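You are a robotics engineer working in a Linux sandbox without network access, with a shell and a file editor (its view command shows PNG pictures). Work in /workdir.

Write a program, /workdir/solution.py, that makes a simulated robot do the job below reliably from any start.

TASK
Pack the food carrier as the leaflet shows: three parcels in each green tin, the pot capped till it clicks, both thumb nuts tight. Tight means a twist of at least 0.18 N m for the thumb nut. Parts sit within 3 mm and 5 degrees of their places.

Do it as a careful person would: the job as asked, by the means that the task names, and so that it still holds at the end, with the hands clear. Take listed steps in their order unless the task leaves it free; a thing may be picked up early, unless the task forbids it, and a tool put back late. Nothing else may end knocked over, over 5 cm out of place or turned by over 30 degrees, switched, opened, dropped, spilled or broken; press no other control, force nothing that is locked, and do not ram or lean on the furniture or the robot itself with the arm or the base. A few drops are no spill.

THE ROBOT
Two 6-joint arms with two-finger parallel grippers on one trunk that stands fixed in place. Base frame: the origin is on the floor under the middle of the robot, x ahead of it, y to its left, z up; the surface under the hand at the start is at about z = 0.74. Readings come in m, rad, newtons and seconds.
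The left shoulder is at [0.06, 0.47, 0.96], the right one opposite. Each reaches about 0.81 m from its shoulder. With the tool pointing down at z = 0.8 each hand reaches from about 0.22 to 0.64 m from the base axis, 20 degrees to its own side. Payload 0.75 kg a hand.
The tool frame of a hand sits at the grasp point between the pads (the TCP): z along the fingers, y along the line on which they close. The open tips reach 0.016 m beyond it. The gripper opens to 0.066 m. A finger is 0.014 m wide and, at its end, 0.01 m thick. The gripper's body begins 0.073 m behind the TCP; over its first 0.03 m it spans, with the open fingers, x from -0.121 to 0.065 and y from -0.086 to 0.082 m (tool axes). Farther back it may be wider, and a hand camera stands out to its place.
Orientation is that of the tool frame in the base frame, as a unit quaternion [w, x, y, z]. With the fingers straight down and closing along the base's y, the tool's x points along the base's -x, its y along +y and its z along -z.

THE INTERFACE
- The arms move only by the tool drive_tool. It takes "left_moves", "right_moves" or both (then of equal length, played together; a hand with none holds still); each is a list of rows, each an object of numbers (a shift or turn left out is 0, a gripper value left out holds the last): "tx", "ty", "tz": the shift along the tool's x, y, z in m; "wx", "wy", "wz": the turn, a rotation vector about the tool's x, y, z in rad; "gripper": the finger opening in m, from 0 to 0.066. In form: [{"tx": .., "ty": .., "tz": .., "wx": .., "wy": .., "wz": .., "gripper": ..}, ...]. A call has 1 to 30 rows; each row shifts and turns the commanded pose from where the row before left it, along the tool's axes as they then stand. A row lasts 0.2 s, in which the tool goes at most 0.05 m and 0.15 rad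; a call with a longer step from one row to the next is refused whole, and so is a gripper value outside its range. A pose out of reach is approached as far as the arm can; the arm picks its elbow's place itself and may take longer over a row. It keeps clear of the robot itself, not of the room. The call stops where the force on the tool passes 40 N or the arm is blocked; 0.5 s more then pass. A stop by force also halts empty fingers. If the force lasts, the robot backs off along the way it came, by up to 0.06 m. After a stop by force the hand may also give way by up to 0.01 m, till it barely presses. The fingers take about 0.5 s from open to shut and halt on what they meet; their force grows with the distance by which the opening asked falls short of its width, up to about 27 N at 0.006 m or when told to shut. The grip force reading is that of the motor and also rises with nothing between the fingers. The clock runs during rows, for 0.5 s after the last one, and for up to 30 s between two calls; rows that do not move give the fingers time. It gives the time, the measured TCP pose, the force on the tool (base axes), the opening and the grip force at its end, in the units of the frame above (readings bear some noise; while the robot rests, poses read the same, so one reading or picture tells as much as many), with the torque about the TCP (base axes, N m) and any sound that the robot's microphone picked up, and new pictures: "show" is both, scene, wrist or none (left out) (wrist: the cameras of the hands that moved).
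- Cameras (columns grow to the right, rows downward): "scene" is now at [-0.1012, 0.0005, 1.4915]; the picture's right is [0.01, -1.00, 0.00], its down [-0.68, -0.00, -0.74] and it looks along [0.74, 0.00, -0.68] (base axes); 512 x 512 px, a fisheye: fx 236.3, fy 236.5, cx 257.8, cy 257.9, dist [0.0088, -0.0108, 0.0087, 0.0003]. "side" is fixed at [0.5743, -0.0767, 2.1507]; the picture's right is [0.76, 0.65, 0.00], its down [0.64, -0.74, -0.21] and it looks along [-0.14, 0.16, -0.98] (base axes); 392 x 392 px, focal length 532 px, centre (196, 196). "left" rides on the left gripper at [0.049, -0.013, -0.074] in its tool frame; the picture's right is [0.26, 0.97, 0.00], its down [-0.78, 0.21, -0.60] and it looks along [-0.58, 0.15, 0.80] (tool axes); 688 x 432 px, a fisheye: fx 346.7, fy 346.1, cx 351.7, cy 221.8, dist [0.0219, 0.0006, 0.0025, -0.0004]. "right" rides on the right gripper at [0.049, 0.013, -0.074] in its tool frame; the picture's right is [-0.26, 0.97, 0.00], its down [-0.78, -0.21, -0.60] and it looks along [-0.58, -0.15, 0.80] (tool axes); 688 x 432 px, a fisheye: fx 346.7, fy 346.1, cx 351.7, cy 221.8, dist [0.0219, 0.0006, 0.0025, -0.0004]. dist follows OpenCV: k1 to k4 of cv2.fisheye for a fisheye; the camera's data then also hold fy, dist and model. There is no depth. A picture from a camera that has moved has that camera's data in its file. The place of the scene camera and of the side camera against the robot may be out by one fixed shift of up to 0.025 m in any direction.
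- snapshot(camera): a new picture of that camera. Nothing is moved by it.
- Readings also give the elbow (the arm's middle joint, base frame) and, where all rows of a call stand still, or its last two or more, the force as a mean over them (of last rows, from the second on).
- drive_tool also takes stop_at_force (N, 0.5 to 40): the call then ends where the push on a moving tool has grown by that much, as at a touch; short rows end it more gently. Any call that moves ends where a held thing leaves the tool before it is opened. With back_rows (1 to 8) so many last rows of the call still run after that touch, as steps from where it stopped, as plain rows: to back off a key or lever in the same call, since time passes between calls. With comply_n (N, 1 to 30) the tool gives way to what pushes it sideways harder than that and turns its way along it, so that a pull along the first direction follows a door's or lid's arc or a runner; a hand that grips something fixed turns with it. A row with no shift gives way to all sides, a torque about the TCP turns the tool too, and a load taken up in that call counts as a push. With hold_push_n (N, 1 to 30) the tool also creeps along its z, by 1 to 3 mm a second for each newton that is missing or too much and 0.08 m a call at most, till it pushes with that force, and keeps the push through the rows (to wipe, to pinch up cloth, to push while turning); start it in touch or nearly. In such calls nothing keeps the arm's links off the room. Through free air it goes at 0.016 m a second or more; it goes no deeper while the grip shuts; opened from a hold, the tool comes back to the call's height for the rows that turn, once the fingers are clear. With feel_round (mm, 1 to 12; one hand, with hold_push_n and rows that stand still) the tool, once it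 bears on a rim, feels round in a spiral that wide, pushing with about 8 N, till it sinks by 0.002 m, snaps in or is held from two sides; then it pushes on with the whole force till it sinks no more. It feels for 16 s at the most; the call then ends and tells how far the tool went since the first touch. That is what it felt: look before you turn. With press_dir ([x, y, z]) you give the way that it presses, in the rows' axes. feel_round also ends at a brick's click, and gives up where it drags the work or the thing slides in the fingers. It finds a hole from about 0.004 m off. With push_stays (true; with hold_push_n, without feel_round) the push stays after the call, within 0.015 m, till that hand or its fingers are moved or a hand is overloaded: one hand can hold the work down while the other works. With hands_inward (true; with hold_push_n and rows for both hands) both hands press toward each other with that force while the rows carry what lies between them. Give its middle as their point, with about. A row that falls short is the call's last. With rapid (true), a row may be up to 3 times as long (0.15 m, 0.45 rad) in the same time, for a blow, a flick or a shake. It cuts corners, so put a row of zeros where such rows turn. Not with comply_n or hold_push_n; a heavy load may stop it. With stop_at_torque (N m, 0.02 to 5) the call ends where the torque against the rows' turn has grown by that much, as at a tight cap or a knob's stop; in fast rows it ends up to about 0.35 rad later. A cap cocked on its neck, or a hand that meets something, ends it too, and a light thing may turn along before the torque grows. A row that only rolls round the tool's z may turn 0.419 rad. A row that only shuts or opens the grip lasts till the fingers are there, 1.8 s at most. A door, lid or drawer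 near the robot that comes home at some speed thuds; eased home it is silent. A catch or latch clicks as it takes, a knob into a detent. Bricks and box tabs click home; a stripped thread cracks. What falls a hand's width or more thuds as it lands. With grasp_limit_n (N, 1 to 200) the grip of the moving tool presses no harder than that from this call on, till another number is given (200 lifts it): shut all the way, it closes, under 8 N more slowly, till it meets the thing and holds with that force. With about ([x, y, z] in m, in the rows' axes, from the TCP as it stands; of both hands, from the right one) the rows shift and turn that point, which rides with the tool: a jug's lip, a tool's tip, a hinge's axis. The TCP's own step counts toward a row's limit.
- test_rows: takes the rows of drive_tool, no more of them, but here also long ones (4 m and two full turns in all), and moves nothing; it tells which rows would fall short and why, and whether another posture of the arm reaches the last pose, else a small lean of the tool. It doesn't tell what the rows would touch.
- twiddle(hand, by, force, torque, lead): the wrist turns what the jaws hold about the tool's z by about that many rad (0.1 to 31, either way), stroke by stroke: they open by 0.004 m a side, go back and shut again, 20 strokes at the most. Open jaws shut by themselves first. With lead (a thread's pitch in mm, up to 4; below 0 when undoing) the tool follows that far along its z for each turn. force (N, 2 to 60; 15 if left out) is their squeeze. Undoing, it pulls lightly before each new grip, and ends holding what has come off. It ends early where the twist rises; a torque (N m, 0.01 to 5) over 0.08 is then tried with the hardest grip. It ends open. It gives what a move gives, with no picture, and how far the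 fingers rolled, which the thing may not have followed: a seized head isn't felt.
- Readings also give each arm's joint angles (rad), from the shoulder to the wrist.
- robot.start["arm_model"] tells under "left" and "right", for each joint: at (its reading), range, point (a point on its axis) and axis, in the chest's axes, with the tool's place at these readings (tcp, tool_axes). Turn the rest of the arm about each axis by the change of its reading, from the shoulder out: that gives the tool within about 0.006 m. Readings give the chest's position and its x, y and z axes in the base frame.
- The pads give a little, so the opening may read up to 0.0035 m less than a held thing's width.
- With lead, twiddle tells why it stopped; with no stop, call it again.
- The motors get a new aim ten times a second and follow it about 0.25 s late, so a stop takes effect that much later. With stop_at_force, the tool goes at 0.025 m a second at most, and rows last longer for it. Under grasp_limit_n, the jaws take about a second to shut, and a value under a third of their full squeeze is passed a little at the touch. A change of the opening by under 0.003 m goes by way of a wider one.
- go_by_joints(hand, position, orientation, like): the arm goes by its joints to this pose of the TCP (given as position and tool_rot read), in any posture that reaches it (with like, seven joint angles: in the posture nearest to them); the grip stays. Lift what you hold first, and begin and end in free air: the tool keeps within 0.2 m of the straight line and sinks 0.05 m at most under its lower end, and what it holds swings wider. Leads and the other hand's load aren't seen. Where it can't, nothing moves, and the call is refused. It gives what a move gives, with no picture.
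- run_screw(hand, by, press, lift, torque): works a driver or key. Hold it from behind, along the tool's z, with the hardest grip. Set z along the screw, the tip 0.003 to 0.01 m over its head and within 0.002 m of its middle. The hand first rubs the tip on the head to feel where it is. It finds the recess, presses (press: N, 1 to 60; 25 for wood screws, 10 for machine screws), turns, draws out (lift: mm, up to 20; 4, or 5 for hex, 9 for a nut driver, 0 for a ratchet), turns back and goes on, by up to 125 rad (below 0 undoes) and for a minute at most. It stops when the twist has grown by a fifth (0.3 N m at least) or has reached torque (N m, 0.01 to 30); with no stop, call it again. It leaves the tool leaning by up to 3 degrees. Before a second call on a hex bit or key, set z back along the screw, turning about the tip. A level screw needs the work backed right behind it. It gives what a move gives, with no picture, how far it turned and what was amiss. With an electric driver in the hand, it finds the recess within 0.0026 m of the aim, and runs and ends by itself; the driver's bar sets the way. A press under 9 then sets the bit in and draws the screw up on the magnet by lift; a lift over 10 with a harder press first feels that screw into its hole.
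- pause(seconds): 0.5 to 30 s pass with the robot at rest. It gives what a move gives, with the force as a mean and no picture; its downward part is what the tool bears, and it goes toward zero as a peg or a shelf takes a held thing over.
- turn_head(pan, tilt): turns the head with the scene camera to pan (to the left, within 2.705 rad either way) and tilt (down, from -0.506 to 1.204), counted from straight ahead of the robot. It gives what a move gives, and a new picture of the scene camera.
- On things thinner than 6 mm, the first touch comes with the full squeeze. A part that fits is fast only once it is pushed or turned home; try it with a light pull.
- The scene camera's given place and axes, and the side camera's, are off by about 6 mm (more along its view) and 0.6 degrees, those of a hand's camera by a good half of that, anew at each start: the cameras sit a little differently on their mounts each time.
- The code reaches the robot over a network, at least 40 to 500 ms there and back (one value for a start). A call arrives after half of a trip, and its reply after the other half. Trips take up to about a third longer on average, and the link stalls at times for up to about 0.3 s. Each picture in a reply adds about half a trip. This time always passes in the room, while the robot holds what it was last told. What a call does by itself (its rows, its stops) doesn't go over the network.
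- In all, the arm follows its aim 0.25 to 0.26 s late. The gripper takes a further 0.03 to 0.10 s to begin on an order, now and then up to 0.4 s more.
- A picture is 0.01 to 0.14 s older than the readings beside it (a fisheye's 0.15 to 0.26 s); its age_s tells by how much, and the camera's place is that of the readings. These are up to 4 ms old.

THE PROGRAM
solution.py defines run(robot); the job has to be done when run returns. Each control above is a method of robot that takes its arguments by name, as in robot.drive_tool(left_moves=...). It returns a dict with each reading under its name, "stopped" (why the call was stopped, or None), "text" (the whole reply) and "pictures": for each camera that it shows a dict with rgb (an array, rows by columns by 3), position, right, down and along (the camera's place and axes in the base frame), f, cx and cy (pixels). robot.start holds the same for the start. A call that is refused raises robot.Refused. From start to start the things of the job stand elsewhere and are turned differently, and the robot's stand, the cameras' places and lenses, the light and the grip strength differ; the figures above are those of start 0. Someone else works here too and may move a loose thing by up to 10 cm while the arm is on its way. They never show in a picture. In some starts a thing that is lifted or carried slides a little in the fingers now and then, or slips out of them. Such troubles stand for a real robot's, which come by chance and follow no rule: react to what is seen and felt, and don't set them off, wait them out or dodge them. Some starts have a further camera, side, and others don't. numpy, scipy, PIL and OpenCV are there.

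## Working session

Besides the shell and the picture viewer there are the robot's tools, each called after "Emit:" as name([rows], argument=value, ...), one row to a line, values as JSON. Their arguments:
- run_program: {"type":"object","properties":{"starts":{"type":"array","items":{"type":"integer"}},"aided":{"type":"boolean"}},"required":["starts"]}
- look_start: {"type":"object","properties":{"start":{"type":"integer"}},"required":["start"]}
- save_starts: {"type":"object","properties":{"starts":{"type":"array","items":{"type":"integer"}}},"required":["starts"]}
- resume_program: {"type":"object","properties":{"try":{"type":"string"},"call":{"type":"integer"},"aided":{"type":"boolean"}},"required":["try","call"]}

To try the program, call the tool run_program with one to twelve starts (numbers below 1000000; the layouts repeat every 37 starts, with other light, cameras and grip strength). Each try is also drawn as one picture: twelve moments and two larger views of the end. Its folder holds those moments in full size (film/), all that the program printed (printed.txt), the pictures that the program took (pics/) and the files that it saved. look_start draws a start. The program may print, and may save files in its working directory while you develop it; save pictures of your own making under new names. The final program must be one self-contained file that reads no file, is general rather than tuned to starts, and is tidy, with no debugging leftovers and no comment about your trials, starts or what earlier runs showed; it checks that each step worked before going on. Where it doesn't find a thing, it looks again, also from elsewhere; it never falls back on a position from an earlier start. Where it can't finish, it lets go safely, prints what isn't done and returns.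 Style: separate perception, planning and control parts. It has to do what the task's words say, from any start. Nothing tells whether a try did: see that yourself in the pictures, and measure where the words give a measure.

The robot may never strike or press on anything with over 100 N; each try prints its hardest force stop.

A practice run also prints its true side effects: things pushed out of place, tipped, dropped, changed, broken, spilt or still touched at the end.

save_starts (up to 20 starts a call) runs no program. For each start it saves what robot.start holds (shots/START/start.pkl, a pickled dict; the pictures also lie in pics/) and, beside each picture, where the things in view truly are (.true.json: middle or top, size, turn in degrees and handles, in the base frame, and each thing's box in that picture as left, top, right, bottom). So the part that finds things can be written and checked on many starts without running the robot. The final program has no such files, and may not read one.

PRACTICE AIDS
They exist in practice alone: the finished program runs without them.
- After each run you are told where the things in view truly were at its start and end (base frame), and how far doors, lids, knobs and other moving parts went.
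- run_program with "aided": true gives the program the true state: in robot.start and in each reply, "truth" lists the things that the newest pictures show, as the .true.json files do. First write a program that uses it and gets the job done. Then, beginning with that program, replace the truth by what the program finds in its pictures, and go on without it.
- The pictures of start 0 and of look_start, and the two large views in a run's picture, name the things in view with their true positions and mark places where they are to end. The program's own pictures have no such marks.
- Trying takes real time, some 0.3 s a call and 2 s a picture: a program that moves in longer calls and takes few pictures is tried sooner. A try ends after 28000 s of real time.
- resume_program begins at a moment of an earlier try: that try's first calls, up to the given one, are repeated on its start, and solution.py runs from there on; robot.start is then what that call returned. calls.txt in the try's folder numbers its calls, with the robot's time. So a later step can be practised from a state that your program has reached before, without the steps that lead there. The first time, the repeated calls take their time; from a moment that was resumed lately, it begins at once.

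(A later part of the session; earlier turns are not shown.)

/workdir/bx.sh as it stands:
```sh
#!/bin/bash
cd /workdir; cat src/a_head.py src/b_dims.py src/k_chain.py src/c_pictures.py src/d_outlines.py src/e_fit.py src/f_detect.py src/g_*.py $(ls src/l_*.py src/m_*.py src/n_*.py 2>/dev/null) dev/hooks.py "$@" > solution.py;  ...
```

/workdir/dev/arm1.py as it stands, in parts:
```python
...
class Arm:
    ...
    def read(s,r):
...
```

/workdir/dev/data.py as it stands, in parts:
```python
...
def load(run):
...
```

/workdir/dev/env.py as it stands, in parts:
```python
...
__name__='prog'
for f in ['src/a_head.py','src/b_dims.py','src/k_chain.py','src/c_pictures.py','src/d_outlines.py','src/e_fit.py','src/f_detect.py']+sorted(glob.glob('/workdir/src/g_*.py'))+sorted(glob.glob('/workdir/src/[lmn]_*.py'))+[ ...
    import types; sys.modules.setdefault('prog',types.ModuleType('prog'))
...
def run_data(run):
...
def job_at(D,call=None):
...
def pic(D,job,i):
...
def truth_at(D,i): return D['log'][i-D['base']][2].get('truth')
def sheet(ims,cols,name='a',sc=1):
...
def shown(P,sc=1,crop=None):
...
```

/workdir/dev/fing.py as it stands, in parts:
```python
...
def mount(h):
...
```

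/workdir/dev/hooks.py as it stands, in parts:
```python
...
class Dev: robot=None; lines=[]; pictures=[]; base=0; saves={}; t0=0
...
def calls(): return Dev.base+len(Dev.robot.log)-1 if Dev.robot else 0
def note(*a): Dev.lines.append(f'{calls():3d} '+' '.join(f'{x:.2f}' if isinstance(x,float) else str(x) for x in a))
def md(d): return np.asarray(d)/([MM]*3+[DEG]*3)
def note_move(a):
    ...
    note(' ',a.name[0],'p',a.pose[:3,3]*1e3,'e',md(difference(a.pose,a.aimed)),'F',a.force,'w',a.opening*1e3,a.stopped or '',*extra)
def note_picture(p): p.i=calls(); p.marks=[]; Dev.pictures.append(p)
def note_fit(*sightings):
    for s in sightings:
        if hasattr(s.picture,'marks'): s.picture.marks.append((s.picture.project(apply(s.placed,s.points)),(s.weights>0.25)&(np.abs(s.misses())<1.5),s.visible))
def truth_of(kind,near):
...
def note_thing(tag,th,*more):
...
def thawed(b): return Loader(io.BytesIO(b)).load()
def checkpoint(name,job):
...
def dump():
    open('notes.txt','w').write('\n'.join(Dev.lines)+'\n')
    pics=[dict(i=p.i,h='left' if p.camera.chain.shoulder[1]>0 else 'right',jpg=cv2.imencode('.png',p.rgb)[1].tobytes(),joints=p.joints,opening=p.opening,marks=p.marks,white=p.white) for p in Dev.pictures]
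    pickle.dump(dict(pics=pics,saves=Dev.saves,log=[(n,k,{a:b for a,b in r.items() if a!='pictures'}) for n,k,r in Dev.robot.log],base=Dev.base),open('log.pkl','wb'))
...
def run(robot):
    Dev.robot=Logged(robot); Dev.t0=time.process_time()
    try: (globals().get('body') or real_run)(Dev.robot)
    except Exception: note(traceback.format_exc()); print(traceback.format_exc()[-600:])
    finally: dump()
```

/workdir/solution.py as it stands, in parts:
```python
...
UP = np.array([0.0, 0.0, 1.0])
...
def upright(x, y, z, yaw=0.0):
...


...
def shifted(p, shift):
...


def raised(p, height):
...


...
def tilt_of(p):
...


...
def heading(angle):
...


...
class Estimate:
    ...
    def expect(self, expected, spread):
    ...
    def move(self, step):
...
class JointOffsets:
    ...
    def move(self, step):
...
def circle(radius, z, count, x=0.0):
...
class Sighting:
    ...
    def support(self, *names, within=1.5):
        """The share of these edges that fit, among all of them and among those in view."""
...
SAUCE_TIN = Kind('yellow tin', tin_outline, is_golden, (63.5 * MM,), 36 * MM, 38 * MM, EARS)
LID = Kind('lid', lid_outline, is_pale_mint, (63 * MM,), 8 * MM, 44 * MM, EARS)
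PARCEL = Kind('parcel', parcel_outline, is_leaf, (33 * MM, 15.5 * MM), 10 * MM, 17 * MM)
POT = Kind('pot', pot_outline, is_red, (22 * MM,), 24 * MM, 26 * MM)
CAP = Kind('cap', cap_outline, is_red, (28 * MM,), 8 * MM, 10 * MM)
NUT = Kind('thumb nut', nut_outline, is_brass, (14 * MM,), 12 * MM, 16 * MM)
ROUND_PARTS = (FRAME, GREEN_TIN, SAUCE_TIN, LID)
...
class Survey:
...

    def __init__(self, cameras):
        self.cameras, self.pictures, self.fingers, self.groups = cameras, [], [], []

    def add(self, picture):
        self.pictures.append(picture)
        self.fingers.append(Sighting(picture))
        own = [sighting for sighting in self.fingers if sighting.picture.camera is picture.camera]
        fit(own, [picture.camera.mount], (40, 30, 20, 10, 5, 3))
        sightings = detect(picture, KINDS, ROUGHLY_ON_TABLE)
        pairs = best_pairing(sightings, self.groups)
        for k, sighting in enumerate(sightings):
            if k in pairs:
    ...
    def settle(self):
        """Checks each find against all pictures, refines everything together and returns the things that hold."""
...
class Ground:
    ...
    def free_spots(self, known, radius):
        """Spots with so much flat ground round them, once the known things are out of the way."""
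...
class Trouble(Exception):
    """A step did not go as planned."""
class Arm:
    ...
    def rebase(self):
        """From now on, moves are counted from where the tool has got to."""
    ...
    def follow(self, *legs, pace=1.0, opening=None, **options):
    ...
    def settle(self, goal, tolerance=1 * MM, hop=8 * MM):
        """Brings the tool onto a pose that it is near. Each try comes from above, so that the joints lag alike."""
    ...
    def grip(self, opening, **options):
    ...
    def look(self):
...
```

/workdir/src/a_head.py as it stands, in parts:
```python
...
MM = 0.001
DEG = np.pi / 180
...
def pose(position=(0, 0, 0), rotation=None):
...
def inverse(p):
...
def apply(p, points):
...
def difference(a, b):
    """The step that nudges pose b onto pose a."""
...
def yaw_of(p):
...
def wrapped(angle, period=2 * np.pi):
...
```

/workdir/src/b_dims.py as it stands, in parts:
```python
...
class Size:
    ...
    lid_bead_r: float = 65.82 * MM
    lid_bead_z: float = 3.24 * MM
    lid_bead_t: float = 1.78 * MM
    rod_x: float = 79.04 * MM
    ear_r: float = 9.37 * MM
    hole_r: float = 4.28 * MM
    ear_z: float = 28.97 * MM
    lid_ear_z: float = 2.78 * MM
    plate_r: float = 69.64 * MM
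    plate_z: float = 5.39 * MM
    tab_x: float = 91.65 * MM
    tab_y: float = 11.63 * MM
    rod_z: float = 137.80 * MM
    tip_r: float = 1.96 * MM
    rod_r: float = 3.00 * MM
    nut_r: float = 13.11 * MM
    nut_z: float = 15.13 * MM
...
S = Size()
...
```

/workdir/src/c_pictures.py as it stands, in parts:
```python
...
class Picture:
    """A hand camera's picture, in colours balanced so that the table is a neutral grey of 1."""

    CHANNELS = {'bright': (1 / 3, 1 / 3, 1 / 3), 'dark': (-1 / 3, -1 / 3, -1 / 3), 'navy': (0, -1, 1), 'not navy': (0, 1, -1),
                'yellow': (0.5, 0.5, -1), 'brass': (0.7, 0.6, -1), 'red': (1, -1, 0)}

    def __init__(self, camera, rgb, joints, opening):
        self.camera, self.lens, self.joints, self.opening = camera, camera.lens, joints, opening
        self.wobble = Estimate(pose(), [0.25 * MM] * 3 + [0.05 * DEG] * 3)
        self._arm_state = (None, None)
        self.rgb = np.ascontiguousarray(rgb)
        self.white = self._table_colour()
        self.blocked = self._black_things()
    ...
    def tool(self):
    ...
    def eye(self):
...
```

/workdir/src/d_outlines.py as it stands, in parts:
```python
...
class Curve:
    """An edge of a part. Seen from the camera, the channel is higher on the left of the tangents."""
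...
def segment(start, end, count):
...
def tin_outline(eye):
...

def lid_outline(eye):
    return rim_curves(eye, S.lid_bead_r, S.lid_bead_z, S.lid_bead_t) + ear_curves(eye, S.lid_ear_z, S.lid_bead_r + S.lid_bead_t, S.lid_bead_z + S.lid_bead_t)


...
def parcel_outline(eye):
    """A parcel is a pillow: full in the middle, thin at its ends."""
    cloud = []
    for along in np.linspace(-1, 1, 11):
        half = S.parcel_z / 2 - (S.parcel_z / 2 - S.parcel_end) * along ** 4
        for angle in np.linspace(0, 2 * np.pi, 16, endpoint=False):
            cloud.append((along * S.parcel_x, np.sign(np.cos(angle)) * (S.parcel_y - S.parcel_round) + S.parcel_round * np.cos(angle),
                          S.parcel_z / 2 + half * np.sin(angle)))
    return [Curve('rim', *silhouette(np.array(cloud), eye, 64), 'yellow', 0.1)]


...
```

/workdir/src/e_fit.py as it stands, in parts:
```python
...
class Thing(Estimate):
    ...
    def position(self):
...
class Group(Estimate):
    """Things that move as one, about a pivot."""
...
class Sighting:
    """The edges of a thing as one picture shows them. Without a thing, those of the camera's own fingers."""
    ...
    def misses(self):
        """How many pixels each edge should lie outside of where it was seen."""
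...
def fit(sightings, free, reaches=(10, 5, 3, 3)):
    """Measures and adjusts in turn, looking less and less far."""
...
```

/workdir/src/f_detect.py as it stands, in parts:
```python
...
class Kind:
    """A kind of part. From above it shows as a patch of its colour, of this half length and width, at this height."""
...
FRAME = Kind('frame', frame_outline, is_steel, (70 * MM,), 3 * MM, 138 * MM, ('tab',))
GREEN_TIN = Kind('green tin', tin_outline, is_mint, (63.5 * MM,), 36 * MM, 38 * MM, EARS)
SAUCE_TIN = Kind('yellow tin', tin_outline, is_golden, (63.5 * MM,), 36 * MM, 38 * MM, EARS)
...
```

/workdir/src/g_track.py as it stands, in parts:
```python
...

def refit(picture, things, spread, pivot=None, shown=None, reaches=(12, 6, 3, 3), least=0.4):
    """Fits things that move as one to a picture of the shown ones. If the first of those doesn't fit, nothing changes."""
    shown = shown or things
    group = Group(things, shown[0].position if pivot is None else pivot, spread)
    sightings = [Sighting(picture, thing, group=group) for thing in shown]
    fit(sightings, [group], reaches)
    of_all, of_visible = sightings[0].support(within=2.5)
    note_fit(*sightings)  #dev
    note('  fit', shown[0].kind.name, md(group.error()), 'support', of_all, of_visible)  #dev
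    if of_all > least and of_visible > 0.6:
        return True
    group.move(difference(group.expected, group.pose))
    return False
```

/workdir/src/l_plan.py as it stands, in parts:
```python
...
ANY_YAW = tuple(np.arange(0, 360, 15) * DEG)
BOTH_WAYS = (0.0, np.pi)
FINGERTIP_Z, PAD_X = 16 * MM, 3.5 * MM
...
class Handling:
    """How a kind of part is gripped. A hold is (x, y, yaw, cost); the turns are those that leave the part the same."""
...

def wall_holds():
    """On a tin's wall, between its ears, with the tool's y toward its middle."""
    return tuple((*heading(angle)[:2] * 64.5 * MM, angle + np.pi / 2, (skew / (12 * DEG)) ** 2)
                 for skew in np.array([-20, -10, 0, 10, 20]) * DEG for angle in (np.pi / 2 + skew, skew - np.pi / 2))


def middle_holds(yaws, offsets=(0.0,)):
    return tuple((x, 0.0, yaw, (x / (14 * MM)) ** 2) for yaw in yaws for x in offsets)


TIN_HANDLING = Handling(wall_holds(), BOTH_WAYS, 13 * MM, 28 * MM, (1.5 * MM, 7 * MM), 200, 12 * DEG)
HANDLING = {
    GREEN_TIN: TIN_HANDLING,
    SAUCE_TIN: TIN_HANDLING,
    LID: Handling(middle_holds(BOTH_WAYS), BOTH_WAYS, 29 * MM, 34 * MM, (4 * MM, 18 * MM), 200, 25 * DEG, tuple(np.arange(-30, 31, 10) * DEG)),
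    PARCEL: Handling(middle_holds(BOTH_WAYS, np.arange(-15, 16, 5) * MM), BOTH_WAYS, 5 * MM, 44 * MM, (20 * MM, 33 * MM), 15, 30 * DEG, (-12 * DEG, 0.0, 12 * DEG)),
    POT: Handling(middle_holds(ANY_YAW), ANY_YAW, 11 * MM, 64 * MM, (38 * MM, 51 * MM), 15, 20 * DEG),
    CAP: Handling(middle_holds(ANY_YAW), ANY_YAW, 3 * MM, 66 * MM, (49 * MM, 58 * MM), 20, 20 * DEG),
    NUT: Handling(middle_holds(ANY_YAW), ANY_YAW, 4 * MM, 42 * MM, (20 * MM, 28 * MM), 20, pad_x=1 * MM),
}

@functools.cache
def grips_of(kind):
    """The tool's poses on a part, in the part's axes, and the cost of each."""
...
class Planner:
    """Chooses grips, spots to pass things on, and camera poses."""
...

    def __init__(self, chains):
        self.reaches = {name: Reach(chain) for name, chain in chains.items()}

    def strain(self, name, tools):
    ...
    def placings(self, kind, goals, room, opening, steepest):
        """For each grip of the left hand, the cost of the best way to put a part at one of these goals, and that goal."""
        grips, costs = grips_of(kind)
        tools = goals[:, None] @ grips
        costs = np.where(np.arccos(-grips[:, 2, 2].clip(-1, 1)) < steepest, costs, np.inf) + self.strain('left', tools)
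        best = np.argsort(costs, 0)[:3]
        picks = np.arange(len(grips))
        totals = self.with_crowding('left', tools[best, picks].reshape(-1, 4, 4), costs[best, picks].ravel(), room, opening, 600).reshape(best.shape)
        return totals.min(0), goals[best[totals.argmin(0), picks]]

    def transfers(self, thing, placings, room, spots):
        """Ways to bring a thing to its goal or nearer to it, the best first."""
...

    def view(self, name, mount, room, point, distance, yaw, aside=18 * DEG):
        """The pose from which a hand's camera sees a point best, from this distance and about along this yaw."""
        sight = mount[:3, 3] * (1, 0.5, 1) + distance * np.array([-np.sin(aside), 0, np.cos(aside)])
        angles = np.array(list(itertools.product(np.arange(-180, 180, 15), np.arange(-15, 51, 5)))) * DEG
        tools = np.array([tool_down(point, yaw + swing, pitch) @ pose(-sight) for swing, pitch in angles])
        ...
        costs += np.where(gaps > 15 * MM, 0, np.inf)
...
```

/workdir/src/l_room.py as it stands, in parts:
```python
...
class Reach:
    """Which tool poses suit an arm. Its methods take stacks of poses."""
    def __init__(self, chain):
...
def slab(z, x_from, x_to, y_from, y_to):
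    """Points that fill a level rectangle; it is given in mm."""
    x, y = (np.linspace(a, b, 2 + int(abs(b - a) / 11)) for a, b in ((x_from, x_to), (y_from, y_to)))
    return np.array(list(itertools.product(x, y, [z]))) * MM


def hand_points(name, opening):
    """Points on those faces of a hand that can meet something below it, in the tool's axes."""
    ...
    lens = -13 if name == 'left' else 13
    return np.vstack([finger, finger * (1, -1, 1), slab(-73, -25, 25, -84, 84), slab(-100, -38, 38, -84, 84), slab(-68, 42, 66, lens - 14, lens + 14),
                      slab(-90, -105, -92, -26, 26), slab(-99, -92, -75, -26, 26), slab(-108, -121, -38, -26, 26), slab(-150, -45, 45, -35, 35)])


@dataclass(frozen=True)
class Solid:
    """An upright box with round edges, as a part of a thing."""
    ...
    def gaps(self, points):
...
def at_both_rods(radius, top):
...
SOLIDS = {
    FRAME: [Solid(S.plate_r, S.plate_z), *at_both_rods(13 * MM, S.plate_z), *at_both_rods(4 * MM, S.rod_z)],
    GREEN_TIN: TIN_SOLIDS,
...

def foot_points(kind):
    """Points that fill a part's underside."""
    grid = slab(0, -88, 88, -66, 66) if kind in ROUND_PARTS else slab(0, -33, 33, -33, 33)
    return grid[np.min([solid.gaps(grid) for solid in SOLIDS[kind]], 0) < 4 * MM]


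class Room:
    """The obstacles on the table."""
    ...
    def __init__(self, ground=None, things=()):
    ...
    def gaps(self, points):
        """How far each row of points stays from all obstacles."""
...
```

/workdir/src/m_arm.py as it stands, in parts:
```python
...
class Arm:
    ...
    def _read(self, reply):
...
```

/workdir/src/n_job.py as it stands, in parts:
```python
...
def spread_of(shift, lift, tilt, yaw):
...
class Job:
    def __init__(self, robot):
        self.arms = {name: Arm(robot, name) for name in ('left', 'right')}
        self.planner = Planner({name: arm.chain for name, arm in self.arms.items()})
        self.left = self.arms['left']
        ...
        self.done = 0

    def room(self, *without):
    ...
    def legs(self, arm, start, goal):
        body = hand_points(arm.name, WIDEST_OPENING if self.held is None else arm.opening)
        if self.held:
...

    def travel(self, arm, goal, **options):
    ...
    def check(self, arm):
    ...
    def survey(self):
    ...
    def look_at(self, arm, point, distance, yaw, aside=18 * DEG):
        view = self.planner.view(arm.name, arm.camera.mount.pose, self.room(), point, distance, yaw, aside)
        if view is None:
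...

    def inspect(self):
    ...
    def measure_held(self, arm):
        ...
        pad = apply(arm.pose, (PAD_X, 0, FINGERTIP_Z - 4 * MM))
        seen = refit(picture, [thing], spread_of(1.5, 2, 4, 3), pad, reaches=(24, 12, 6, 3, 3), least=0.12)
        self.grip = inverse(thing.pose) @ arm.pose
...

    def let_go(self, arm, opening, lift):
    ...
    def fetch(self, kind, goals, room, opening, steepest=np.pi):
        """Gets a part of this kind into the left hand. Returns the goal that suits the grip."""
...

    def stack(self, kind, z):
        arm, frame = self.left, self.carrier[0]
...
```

View /workdir/v/a.png

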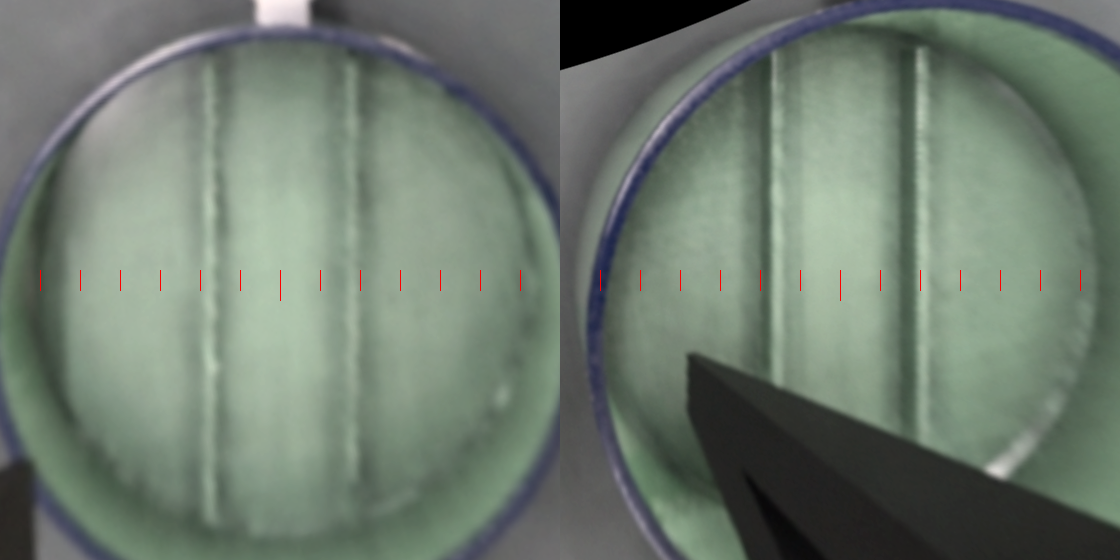

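```bash
cd /workdir; export OMP_NUM_THREADS=1 OPENBLAS_NUM_THREADS=1
python3 - <<'E'
s=open('src/d_outlines.py').read()
s=s.replace('''def lid_outline(eye):''','''def ribbed_tin_outline(eye):
    """Seen from the side, each rib shows a dark flank below its bright crest."""
    curves, side = tin_outline(eye), np.sign(eye[1])
    if abs(eye[1]) > 0.45 * eye[2]:
        for y in (-S.rib_y, S.rib_y):
            edge = y + side * S.rib_half
            curves.append(Curve('rib', *segment((50 * MM * side, edge, S.rib_z), (-50 * MM * side, edge, S.rib_z), 30), 'bright', 0.12, 3 * MM))
    return curves


def lid_outline(eye):''')
open('src/d_outlines.py','w').write(s)
s=open('src/b_dims.py').read()
s=s.replace("    plate_r:","    rib_y: float = 17.70 * MM\n    rib_half: float = 1.00 * MM\n    rib_z: float = 8.50 * MM\n    plate_r:")
open('src/b_dims.py','w').write(s)
s=open('src/f_detect.py').read()
s=s.replace("Kind('green tin', tin_outline","Kind('green tin', ribbed_tin_outline")
open('src/f_detect.py','w').write(s)
s=open('src/c_pictures.py').read()
s=s.replace("'yellow': (0.5, 0.5, -1),","'leaf': (0.43, 0.43, -1.07),")
open('src/c_pictures.py','w').write(s)
s=open('src/d_outlines.py').read()
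s=s.replace("'yellow', 0.1)","'leaf', 0.13)")
open('src/d_outlines.py','w').write(s)
s=open('dev/hooks.py').read()
s=s.replace("p.marks=[];","p.marks=[]; p.state=[];").replace("marks=p.marks,","marks=p.marks,state=p.state,")
s=s.replace("        if hasattr(s.picture,'marks'): ","        if getattr(s.picture,'state',None) is not None and s.thing: s.picture.state.append((s.thing.kind.name,s.thing.pose.copy()))\n        if hasattr(s.picture,'marks'): ")
open('dev/hooks.py','w').write(s)
E
cat > dev/t15.py <<'E'
exec(open('/workdir/dev/env.py').read())
ims=[]
for run,ids in (('11_0',(54,56,58,60,63,65,68,70)),('11_4',(54,56,58,60,64,66,72,74))):
    D=run_data(run); job=job_at(D,51); arm=job.left
    tin=min([t for t in job.loose if t.kind is GREEN_TIN],key=lambda t:t.position[0])
    refit(pic(D,job,54),[tin],spread_of(5,.3,.1,5)); arm._read(D['log'][58][2]); grip=inverse(tin.pose)@arm.pose
    for i in ids[3:]:
        P=pic(D,job,i); pad=apply(P.tool,(PAD_X,0,12*MM)); out=[]
        tin.pose=P.tool@inverse(grip); g=Group([tin],pad,spread_of(.7,2,4,4)); s=Sighting(P,tin,('rim','rim outside'),g); fit([s],[g],(24,12,6,3)); p0=tin.pose
        for names in (('rim',),('rim','rim outside'),('rim','rim outside','rib'),('rim','rim outside','ear','hole'),None):
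            tin.pose=p0; g=Group([tin],pad,spread_of(1.5,2,4,4)); s=Sighting(P,tin,names,g); fit([s],[g],(8,5,3,3)); out.append(tin.pose)
        note_fit(s); grip=inverse(tin.pose)@P.tool; t=truth_of_=[t for t in truth_at(D,i) if t['name']=='ribbed tin' and abs(t['centre'][1]-tin.position[1])<.05 and abs(t['centre'][0]-tin.position[0])<.05][0]
        m=s.misses(); w=s.weights>.3
        print(run,i,'yawerr',round(wrapped(yaw_of(tin.pose)/DEG-t['yaw'],180),1),*[md(difference(o,tin.pose)) for o in out[:-1]],[round(float(np.median(m[w&(s.groups==k)])),1) for k in np.unique(s.groups[w])])
        if i in (60,66): ims.append(shown(P,1.5,(280,0,688,400)))
sheet(ims,3,sc=.75)
E
rm -f v/a.png; python3 dev/t15.py
```

```text
11_0 60 yawerr -1.0 [ 0.4 -0.7  0.1 -1.1  0.   1.5] [-0.   0.  -0.3 -0.3  0.1  1.1] [-0.1  0.3 -0.1  0.3  0.  -0.1] [ 0.1  0.1 -0.3 -0.4  0.1 -0.2] [0.1, 1.4, 0.8, 0.6, 0.2]
11_0 63 yawerr -0.0 [ 0.7 -0.1  0.4 -0.6 -0.2 -0.2] [ 0.   0.2 -0.4 -0.3  0.1 -0.4] [-0.1  0.2  0.   0.3  0.  -0.2] [ 0.2 -0.1 -0.2 -0.5 -0.   0.2] [0.2, 1.2, 0.1, 0.8, 0.4]
11_0 65 yawerr -0.8 [ 0.4 -0.4  0.2 -0.8 -0.1  0.2] [-0.1  0.3 -0.4 -0.1  0.1 -0.2] [-0.1  0.5 -0.   0.6  0.1 -0.4] [-0.   0.3 -0.4 -0.2  0.1 -0.4] [0.2, 1.1, 0.3, 0.7, 0.5]
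11_0 68 yawerr 0.2 [ 0.7 -0.6  0.  -1.6  0.   0.3] [-0.4 -0.5 -0.8 -0.9  0.3  0.4] [-0.1 -0.1 -0.1 -0.2  0.1  0.2] [-0.6 -0.2 -0.9 -0.5  0.6 -0.3] [0.5, 0.9, 0.3, 0.2, 0.1, 0.3]
11_0 70 yawerr -0.4 [ 0.9 -0.2  0.4 -1.2 -0.1  0.4] [-1.3 -0.4 -1.7 -0.2  1.1  0.8] [-0.3  0.2 -0.3  0.4  0.3 -0.2] [-0.2 -0.  -0.5 -0.3  0.4 -0.3] [0.5, 0.8, -0.1, 0.9, 0.0, 0.2]
11_4 60 yawerr -0.3 [ 0.4 -0.4  0.4 -0.4  0.1  1.1] [ 0.1  0.2 -0.2 -0.2  0.1  0.7] [-0.3  0.3 -0.3  0.2  0.2 -0.1] [ 0.2 -0.2 -0.  -0.4 -0.   0.1] [0.4, 1.0, 0.3, 0.4, 0.9, 0.5]
11_4 64 yawerr -0.3 [-1.   0.3  0.6  0.4  0.2  0.1] [-0.5 -0.3 -0.   0.1  0.1 -0.2] [-0.  -0.5 -0.1 -0.4  0.1 -0.4] [-0.8  0.   0.3  0.2  0.3  0.1] [0.3, 1.1, 0.4, 0.8, 0.9, 0.4]
11_4 66 yawerr -0.3 [-0.5  0.3  0.3  0.4  0.1  0.1] [-0.2 -0.3 -0.3  0.1 -0.1 -0.3] [ 0.6 -0.5 -0.4 -0.5 -0.2 -0.4] [-0.3 -0.  -0.   0.2  0.1  0.1] [0.3, 1.2, 0.2, 1.0, 1.3, 0.6]
11_4 72 yawerr -0.7 [-0.8  0.5  0.6  0.6  0.   0.3] [-0.3 -0.3 -0.1  0.3 -0.1 -0.2] [-0.2 -0.2  0.2 -0.2  0.1 -0.4] [-0.5 -0.1  0.   0.3  0.   0.1] [0.4, 0.9, 0.2, 1.1, 1.1, 0.7]
11_4 74 yawerr 0.1 [-1.   0.3  0.8  0.5  0.2 -0.1] [ 0.1 -0.5 -0.4 -0.  -0.3 -0.5] [ 0.1 -0.5 -0.2 -0.4 -0.1 -0.4] [-0.2 -0.  -0.   0.2 -0.   0. ] [0.4, 0.6, 0.3, 0.9, 0.9, 0.5]
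```

View /workdir/v/a.png

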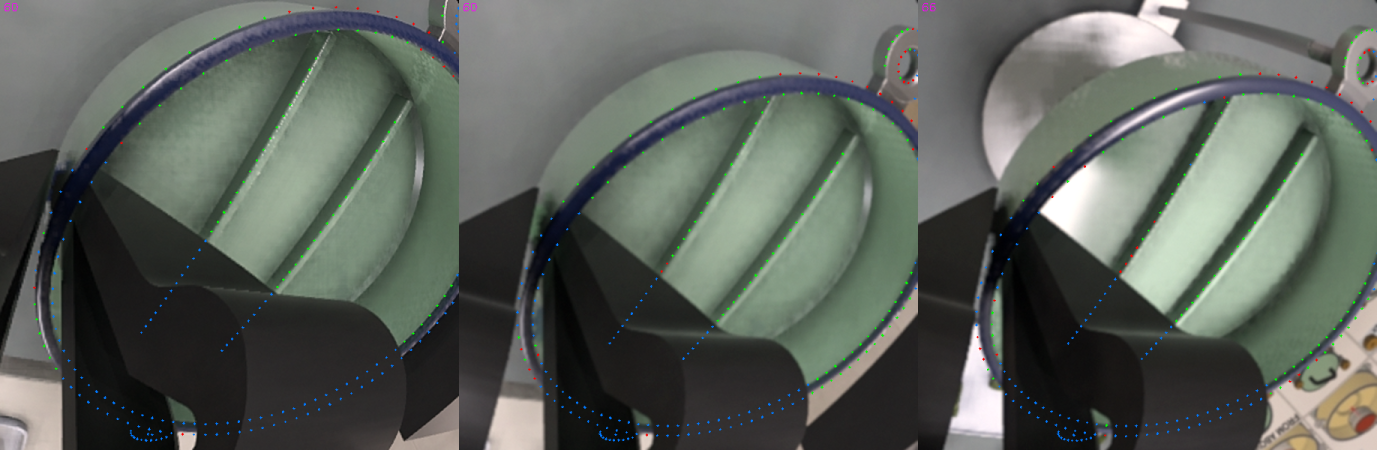

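```bash
cd /workdir; export OMP_NUM_THREADS=1 OPENBLAS_NUM_THREADS=1
python3 - <<'E'
s=open('src/l_room.py').read()
s=s.replace("2 + int(abs(b - a) / 11)","2 + int(abs(b - a) / 7.5)")
a=s.index("    return np.vstack([finger, finger"); b=s.index("@dataclass(frozen=True)\nclass Solid")
s=s[:a]+'''    rail = [slab(-73, -24, 24, -84, 84), slab(-98, -38, -30, -84, 84), slab(-98, 30, 38, -84, 84)]
    camera = [slab(-68, 42, 65, lens - 14, lens + 14), slab(-85, 30, 65, lens - 20, lens + 20), slab(-120, 45, 65, -35, 35)]
    box = [slab(-90, -105, -95, -25, 25), slab(-96, -88, -88, -25, 25), slab(-100, -81, -74, -25, 25), slab(-106, -67, -45, -25, 25), slab(-108, -120, -112, -25, 25)]
    return np.vstack([finger, finger * (1, -1, 1), *rail, *camera, *box])


'''+s[b:]
s=s.replace("np.linspace(a, b, 2 + int(abs(b - a) / 7.5))","np.linspace(a, b, 1 + int(np.ceil(abs(b - a) / 7)))")
s=s.replace("*at_both_rods(4 * MM, S.rod_z)","*at_both_rods(5 * MM, S.rod_z)")
s=s.replace("grid = slab(0, -88, 88, -66, 66)","grid = slab(0, -88, 88, -66, 66)")
s=s.replace("def hand_points(","@functools.cache\ndef hand_points(").replace("def foot_points(","@functools.cache\ndef foot_points(")
open('src/l_room.py','w').write(s)

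s=open('src/l_plan.py').read()
a=s.index("def wall_holds"); b=s.index("def middle_holds")
s=s[:a]+'''def wall_holds(angles):
    """On a tin's wall at these angles from the ear behind the hand, with the tool's y toward the tin's middle."""
    return tuple((*heading(ear + angle * DEG)[:2] * 64.5 * MM, ear + (angle + 90) * DEG, ((angle - 90) / 45) ** 2)
                 for angle in angles for ear in BOTH_WAYS)


'''+s[b:]
s=s.replace('''TIN_HANDLING = Handling(wall_holds(), BOTH_WAYS, 13 * MM, 28 * MM, (1.5 * MM, 7 * MM), 200, 12 * DEG)
''','''TIN_HANDLING = Handling(wall_holds(range(35, 120, 10)), BOTH_WAYS, 13 * MM, 28 * MM, (1.5 * MM, 7 * MM), 200, 15 * DEG)
''')
s=s.replace("NUT: Handling(middle_holds(ANY_YAW), ANY_YAW, 4 * MM,","NUT: Handling(middle_holds(ANY_YAW), ANY_YAW, 6 * MM,")
s=s.replace('''    def __init__(self, chains):
        self.reaches = {name: Reach(chain) for name, chain in chains.items()}
''','''    def __init__(self, cameras):
        self.cameras = cameras
        self.reaches = {name: Reach(camera.chain) for name, camera in cameras.items()}

    def hidden_ear(self, grips):
        """For each grip on a tin, by how many pixels the ear behind the hand lies outside the left camera's picture."""
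        camera = self.cameras['left']
        ears = np.array([apply(inverse(grip @ camera.mount.pose), (np.sign(grip[0, 0]) * S.rod_x, 0, S.ear_z)) for grip in grips])
        pixels = camera.lens.pixels(ears)
        return np.maximum(20 - pixels, pixels + 20 - camera.lens.size).max(1).clip(0)
''')
s=s.replace('''        tools = goals[:, None] @ grips
''','''        tools = goals[:, None] @ grips
        if kind in (GREEN_TIN, SAUCE_TIN):
            costs = costs + (self.hidden_ear(grips) / (60 if kind is GREEN_TIN else 4)) ** 2
''')
s=s.replace("def view(self, name, mount, room,","def view(self, name, room,").replace("sight = mount[:3, 3]","sight = self.cameras[name].mount.pose[:3, 3]")
open('src/l_plan.py','w').write(s)

s=open('src/g_track.py').read()
s=s.replace("reaches=(12, 6, 3, 3), least=0.4):","reaches=(12, 6, 3, 3), least=0.4, rough=()):")
s=s.replace("    sightings = [Sighting(picture, thing, group=group)","    if rough:\n        fit([Sighting(picture, shown[0], ('rim', 'rim outside'), group)], [group], rough)\n    sightings = [Sighting(picture, thing, group=group)")
s=s.replace("support(within=2.5)","support(within=max(2.5, 1.5 * MM * picture.lens.focal[0] / np.linalg.norm(shown[0].position - picture.eye[:3, 3])))")
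s=s.replace("of_visible > 0.6:","of_visible > 0.5:")
open('src/g_track.py','w').write(s)

s=open('src/n_job.py').read()
s=s.replace("Planner({name: arm.chain for","Planner({name: arm.camera for").replace("arm.name, arm.camera.mount.pose, self.room()","arm.name, self.room()")
s=s.replace("else arm.opening)","else round(arm.opening, 3))")
s=s.replace("spread_of(1.5, 2, 4, 3), pad, reaches=(24, 12, 6, 3, 3), least=0.12)","spread_of(1.0, 2, 4, 4), pad, reaches=(8, 5, 3, 3), least=0.12, rough=(24, 12, 6))")
a=s.index("    def stack(")
s=s[:a]+'''    def top(self):
        return [t for t in self.carrier if t.kind in ROUND_PARTS][-1]

    def aim_over(self, base, place, height, tolerance, shown=None):
        """Holds the thing this high over its place on a part of the carrier."""
        arm = self.left
        arm.move(raised(base.pose @ place @ self.grip, height), pace=0.4)
        arm.settle(raised(base.pose @ place @ self.grip, height), 2 * MM)
        picture = self.measure_held(arm)
        refit(picture, self.carrier, spread_of(1.0, 0.1, 0.01, 0.01), shown=shown or [self.top()], least=0.08, reaches=(6, 3, 3))
        note_thing('base', base)  #dev
        arm.settle(raised(base.pose @ place @ self.grip, height), tolerance)

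    def packed(self, thing, goal, spread):
        self.loose.remove(thing)
        self.carrier.append(thing)
        thing.pose = goal
        picture = self.inspect()
        refit(picture, [thing], spread)
        note_thing('packed', thing, md(difference(thing.pose, goal)))  #dev
        self.refit_frame(picture)

    def stack(self, kind):
        arm, frame = self.left, self.carrier[0]
        z = 7 * MM + 38 * MM * (sum(t.kind in ROUND_PARTS for t in self.carrier) - 1)
        goals = np.array([frame.pose @ upright(0, 0, z, yaw) for yaw in BOTH_WAYS])
        thing, goal = self.fetch(kind, goals, Room(self.ground, [frame]), 20 * MM)
        place = inverse(frame.pose) @ goal
        touch = S.rod_z - z - (0 if kind is LID else S.ear_z - 6 * MM)
        self.travel(arm, raised(frame.pose @ place @ self.grip, S.rod_z - z + (20 if kind is LID else 8) * MM))
        self.measure_held(arm)
        for attempt in range(4):
            self.aim_over(frame, place, touch + 10 * MM, 0.7 * MM)
            tool, before = frame.pose @ place @ self.grip, self.grip
            arm.move(raised(tool, touch + 2 * MM), pace=0.2)
            shares = np.linspace(0, 1, 25)[1:]
            radii = attempt * 1 * MM * np.minimum(1, 4 * np.minimum(shares, 1 - shares))
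            arm.follow([shifted(tool, heading(4 * np.pi * share) * radius + UP * (touch + 2 * MM - 9 * MM * share)) for share, radius in zip(shares, radii)], pace=0.05)
            self.check(arm)
            self.measure_held(arm)
            moved = difference(inverse(self.grip), inverse(before))
            ears = apply(thing.pose, [(side * S.rod_x, 0, 0) for side in (-1, 1)])[:, 2] - (frame.position[2] + z + touch)
            note('threaded', attempt, md(moved), ears * 1e3)  #dev
            if ears.max() < -3.5 * MM and np.linalg.norm(moved[3:5]) < 2 * DEG:
                break
        else:
            raise Trouble('no thread')
        arm.move(raised(frame.pose @ place @ self.grip, 1 * MM), pace=0.3)
        self.check(arm)
        self.measure_held(arm)
        self.let_go(arm, 20 * MM, 45 * MM)
        self.packed(thing, frame.pose @ place, spread_of(2, 0.5, 0.3, 2))

    def refit_frame(self, picture):
        frame = self.carrier[0]
        frame.expect(frame.pose, spread_of(3, 0.1, 0.02, 2))
        sighting = Sighting(picture, frame, None if len(self.carrier) == 1 else ('tip',))
        fit([sighting], [frame], (6, 4, 3, 3))
        note_fit(sighting)  #dev
        note_thing('frame', frame, sighting.support('tip')[0])  #dev

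    def put_in(self, kind, base, places, drop, spare, steepest=np.pi):
        arm = self.left
        goals = np.array([base.pose @ raised(place, drop) for place in places])
        thing, goal = self.fetch(kind, goals, Room(self.ground, self.carrier[:1]), max(HANDLING[kind].widths) + spare, steepest)
        place = inverse(base.pose) @ goal
        self.travel(arm, raised(goal @ self.grip, 45 * MM))
        self.measure_held(arm)
        return thing, place

    def lay_parcel(self, lane):
        arm, tin = self.left, self.top()
        drop = 6 * MM if lane == 0 and len(self.carrier) == 2 else 3 * MM
        thing, place = self.put_in(PARCEL, tin, [upright(0, lane * 35 * MM, 4.5 * MM, yaw) for yaw in BOTH_WAYS], drop, 2 * MM)
        self.aim_over(tin, place, 18 * MM, 0.8 * MM)
        arm.move(tin.pose @ place @ self.grip, pace=0.25)
        self.check(arm)
        self.let_go(arm, arm.opening + 5 * MM, 45 * MM)
        self.packed(thing, raised(tin.pose @ place, -drop), spread_of(3, 0.3, 0.3, 4))

    def seat_pot(self):
        arm, tin = self.left, self.top()
        thing, place = self.put_in(POT, tin, [upright(0, 0, 4.5 * MM, yaw) for yaw in ANY_YAW], 0.5 * MM, 6 * MM, 21 * DEG)
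        self.aim_over(tin, place, 16 * MM, 0.7 * MM)
        arm.move(tin.pose @ place @ self.grip, pace=0.2)
        self.check(arm)
        self.measure_held(arm)
        self.let_go(arm, arm.opening + 10 * MM, 45 * MM)
        self.packed(thing, tin.pose @ place, spread_of(3, 2, 1, 1))

    def cap_pot(self):
        arm, pot = self.left, self.carrier[-1]
        thing, place = self.put_in(CAP, pot, [upright(0, 0, 18 * MM, yaw) for yaw in ANY_YAW], 0, 6 * MM, 21 * DEG)
        self.aim_over(pot, place, 22 * MM, 0.7 * MM, [self.top(), pot])
        for height in (9, 6, 4, 2, 0, -2, -4, -7):
            arm.move(raised(pot.pose @ place @ self.grip, height * MM), pace=0.15)
            note(height, arm.text[-150:] if 'click' in arm.text else '')  #dev
            self.check(arm)
            if 'click' in arm.text:
                break
        self.measure_held(arm)
        self.let_go(arm, 64 * MM, 45 * MM)
        self.packed(thing, pot.pose @ place, spread_of(3, 3, 3, 1))

    def screw(self, side):
        arm, frame = self.left, self.carrier[0]
        places = [upright(side * S.rod_x, 0, S.rod_z, yaw) for yaw in ANY_YAW]
        thing, place = self.put_in(NUT, frame, places, 0, 8 * MM, 1 * DEG)
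        self.aim_over(frame, place, 8 * MM, 0.5 * MM)
        for height in (2, 0, -2, -4, -6):
            arm.move(raised(frame.pose @ place @ self.grip, height * MM), pace=0.15)
            self.check(arm)
        self.measure_held(arm)
        checkpoint('nut on', self)  #dev
        for _ in range(5):
            arm._read(arm.robot.twiddle(hand='left', by=6.28, force=15, torque=0.25, lead=1.0))
            note_move(arm)
            note(arm.text[:400])
            arm.look()
            note_thing('nut', thing, truth_of(NUT, thing.position)['foot_top_z'], truth_of(NUT, thing.position)['yaw'])
            if arm.stopped:
                break
        arm.rebase()
        self.let_go(arm, 42 * MM, 45 * MM)
        self.packed(thing, thing.pose, spread_of(3, 5, 1, 1))

    def steps(self):
        parcels = [functools.partial(self.lay_parcel, lane) for lane in (0, -1, 1)]
        tin = functools.partial(self.stack, GREEN_TIN)
        return [tin, *parcels, tin, *parcels, lambda: self.stack(SAUCE_TIN), self.seat_pot, self.cap_pot, lambda: self.stack(LID),
                lambda: self.screw(-1), lambda: self.screw(1)]

    def work(self):
        for step in self.steps()[self.done:]:
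            checkpoint(f'step {self.done}', self)  #dev
            step()
            self.done += 1


def run(robot):
    job = Job(robot)
    job.survey()
    job.refit_frame(job.inspect())
    job.work()
'''
open('src/n_job.py','w').write(s)
s=open('dev/hooks.py').read()
s=s.replace("print(traceback.format_exc()[-600:])","print(calls(),[l for l in Dev.lines if 'checkpoint' in l][-1:],traceback.format_exc().splitlines()[-1])")
open('dev/hooks.py','w').write(s)
E
cat > rs.py <<'E'
#!/usr/bin/env python3
# rs.py run:call [body file] : builds solution.py to resume from that checkpoint
import sys,pickle,base64,zlib,subprocess
run,call=sys.argv[1].split(':'); r,s=run.split('_'); D=pickle.load(open(f'/workdir/runs/{int(r):03d}_start{s}/log.pkl','rb'))
if call not in map(str,D['saves']): print({k:v[0] for k,v in D['saves'].items()}); sys.exit()
blob=base64.b64encode(zlib.compress(D['saves'][int(call)][1])).decode()
body=open(sys.argv[2]).read() if len(sys.argv)>2 else 'def resumed(job): job.work()\n'
open('/tmp/res.py','w').write(f"\nDev.base={call}\ndef body(robot): resumed(thawed(zlib.decompress(base64.b64decode('{blob}'))))\n"+body)
subprocess.run(['/workdir/bx.sh','/tmp/res.py']); print(D['saves'][int(call)][0])
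E
chmod +x rs.py; ./bx.sh
cat > dev/t16.py <<'E'
exec(open('/workdir/dev/env.py').read())
for run in ('11_0','11_4'):
    job=job_at(run_data(run),51); job.planner=Planner({n:a.camera for n,a in job.arms.items()}); frame=job.carrier[0]
    def show(kind,goals,opening,steepest=np.pi):
        t0=time.time(); pl=job.planner.placings(kind,np.array(goals),Room(job.ground,[frame]),opening,steepest)
        for thing in [t for t in job.loose if t.kind is kind]:
            spots = job.ground.free_spots(job.loose + job.carrier, max(kind.half_size) + 8 * MM)
            spots = spots[job.room(thing).gaps(spots[:, None] + UP * 12 * MM + circle(max(kind.half_size), 0, 16)[0]) > 16 * MM]
            T=job.planner.transfers(thing,pl,job.room(thing),spots); t=T[0]
            print(kind.name,thing.position[:2]*1e3,t.arm,t.is_relay,round(t.cost,1),'tilt',round(tilt_of(t.grip)/DEG),t.grip[:3,3]*1e3,t.goal[:3,3]*1e3,round(time.time()-t0,1)); t0=time.time()
    show(GREEN_TIN,[frame.pose@upright(0,0,.007,y) for y in BOTH_WAYS],.02)
    show(SAUCE_TIN,[frame.pose@upright(0,0,.083,y) for y in BOTH_WAYS],.02)
    show(LID,[frame.pose@upright(0,0,.121,y) for y in BOTH_WAYS],.02)
    show(PARCEL,[frame.pose@upright(0,0,.0175,y) for y in BOTH_WAYS],.035)
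    show(POT,[frame.pose@upright(0,0,.088,y) for y in ANY_YAW],.057,21*DEG)
    show(NUT,[frame.pose@upright(.079,0,.138,y) for y in ANY_YAW],.036,1*DEG)
E
python3 dev/t16.py
```

```text
green tin [267.7 546.2] left False 0.8 tilt 0 [  9.1 -63.9  29. ] [293.5 284.4 746.6] 0.6
green tin [506.6 544.3] left False 0.7 tilt 0 [  9.1 -63.9  29. ] [293.5 284.4 746.6] 0.1
yellow tin [461.6 316.5] left False 3.4 tilt 25 [-34.7  55.   26. ] [293.5 284.4 822.6] 0.5
lid [484.7  78.8] left False 0.6 tilt 15 [ 6.5  0.  43.5] [293.5 284.4 860.6] 0.3
parcel [342.8  46. ] left False 2.1 tilt 5 [-12.4   0.   21.2] [293.5 284.4 757.1] 0.8
parcel [252.9  44.3] left False 2.1 tilt 5 [-12.4   0.   21.2] [293.5 284.4 757.1] 0.2
parcel [ 514.3 -204.3] right True 6.8 tilt 0 [ 3.5  0.  21. ] [ 216. -108.  740.] 1.0
parcel [ 263.1 -228.5] right True 6.8 tilt 5 [ 4.5  0.  20.6] [ 216. -108.  740.] 0.9
parcel [ 523.3 -100.1] right True 8.6 tilt 5 [ 4.5  0.  20.6] [ 216. -108.  740.] 2.3
parcel [ 433.6 -249.8] right True 6.8 tilt 0 [ 3.5  0.  21. ] [ 216. -108.  740.] 1.3
pot [ 616.9 -110.3] right True 5.8 tilt 25 [-1.3 -1.3 27. ] [288. -12. 744.] 1.4
thumb nut [ 411.9 -134.6] right True 3.7 tilt 0 [ 0.7  0.7 22. ] [300. -12. 744.] 4.8
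thumb nut [441.6 -88.4] right True 3.7 tilt 5 [-0.  -0.  22.2] [300. -12. 744.] 7.5
green tin [351.4 433.2] left False 0.2 tilt 0 [ -2.1 -64.6  29. ] [389.7 205.1 746.5] 0.5
green tin [544.8 466.8] left False 0.2 tilt 0 [ -2.1 -64.6  29. ] [389.7 205.1 746.5] 0.1
yellow tin [558.  196.7] left False 0.7 tilt 10 [-11.1  63.8  28.1] [389.7 205.1 822.5] 0.4
lid [580.5 -23.3] left False 7.4 tilt 44 [ 4.6  4.1 42.8] [389.7 205.2 860.5] 0.5
parcel [ 531.7 -180.1] right True 5.7 tilt 20 [-0.8  0.  21.2] [300.  96. 740.] 1.8
parcel [393.8 -21.5] left False 3.8 tilt 10 [-11.4   0.   21.4] [389.7 205.1 757. ] 0.2
parcel [ 451.5 -236. ] right True 5.4 tilt 15 [ 0.3  0.  21.4] [300.  84. 740.] 1.4
parcel [453.9 -21.6] left False 6.7 tilt 16 [ 3.6  2.5 24. ] [389.7 205.1 757. ] 20.5
parcel [340.4 -88.1] right True 7.4 tilt 15 [-4.7  0.  21.4] [300.  84. 740.] 11.0
parcel [ 343.1 -352. ] right True 5.8 tilt 20 [ 7.4  0.  18.8] [300.  84. 740.] 1.0
pot [ 322.8 -214.4] right True 3.8 tilt 10 [-1.   1.  27.4] [300.  72. 740.] 1.9
thumb nut [ 601.4 -206.5] right True 3.8 tilt 15 [-1.9 -1.1 22.4] [288.  72. 740.] 4.7
thumb nut [ 441.9 -336.3] right True 3.8 tilt 10 [-0.5  1.  22.4] [300.  72. 740.] 1.9
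```

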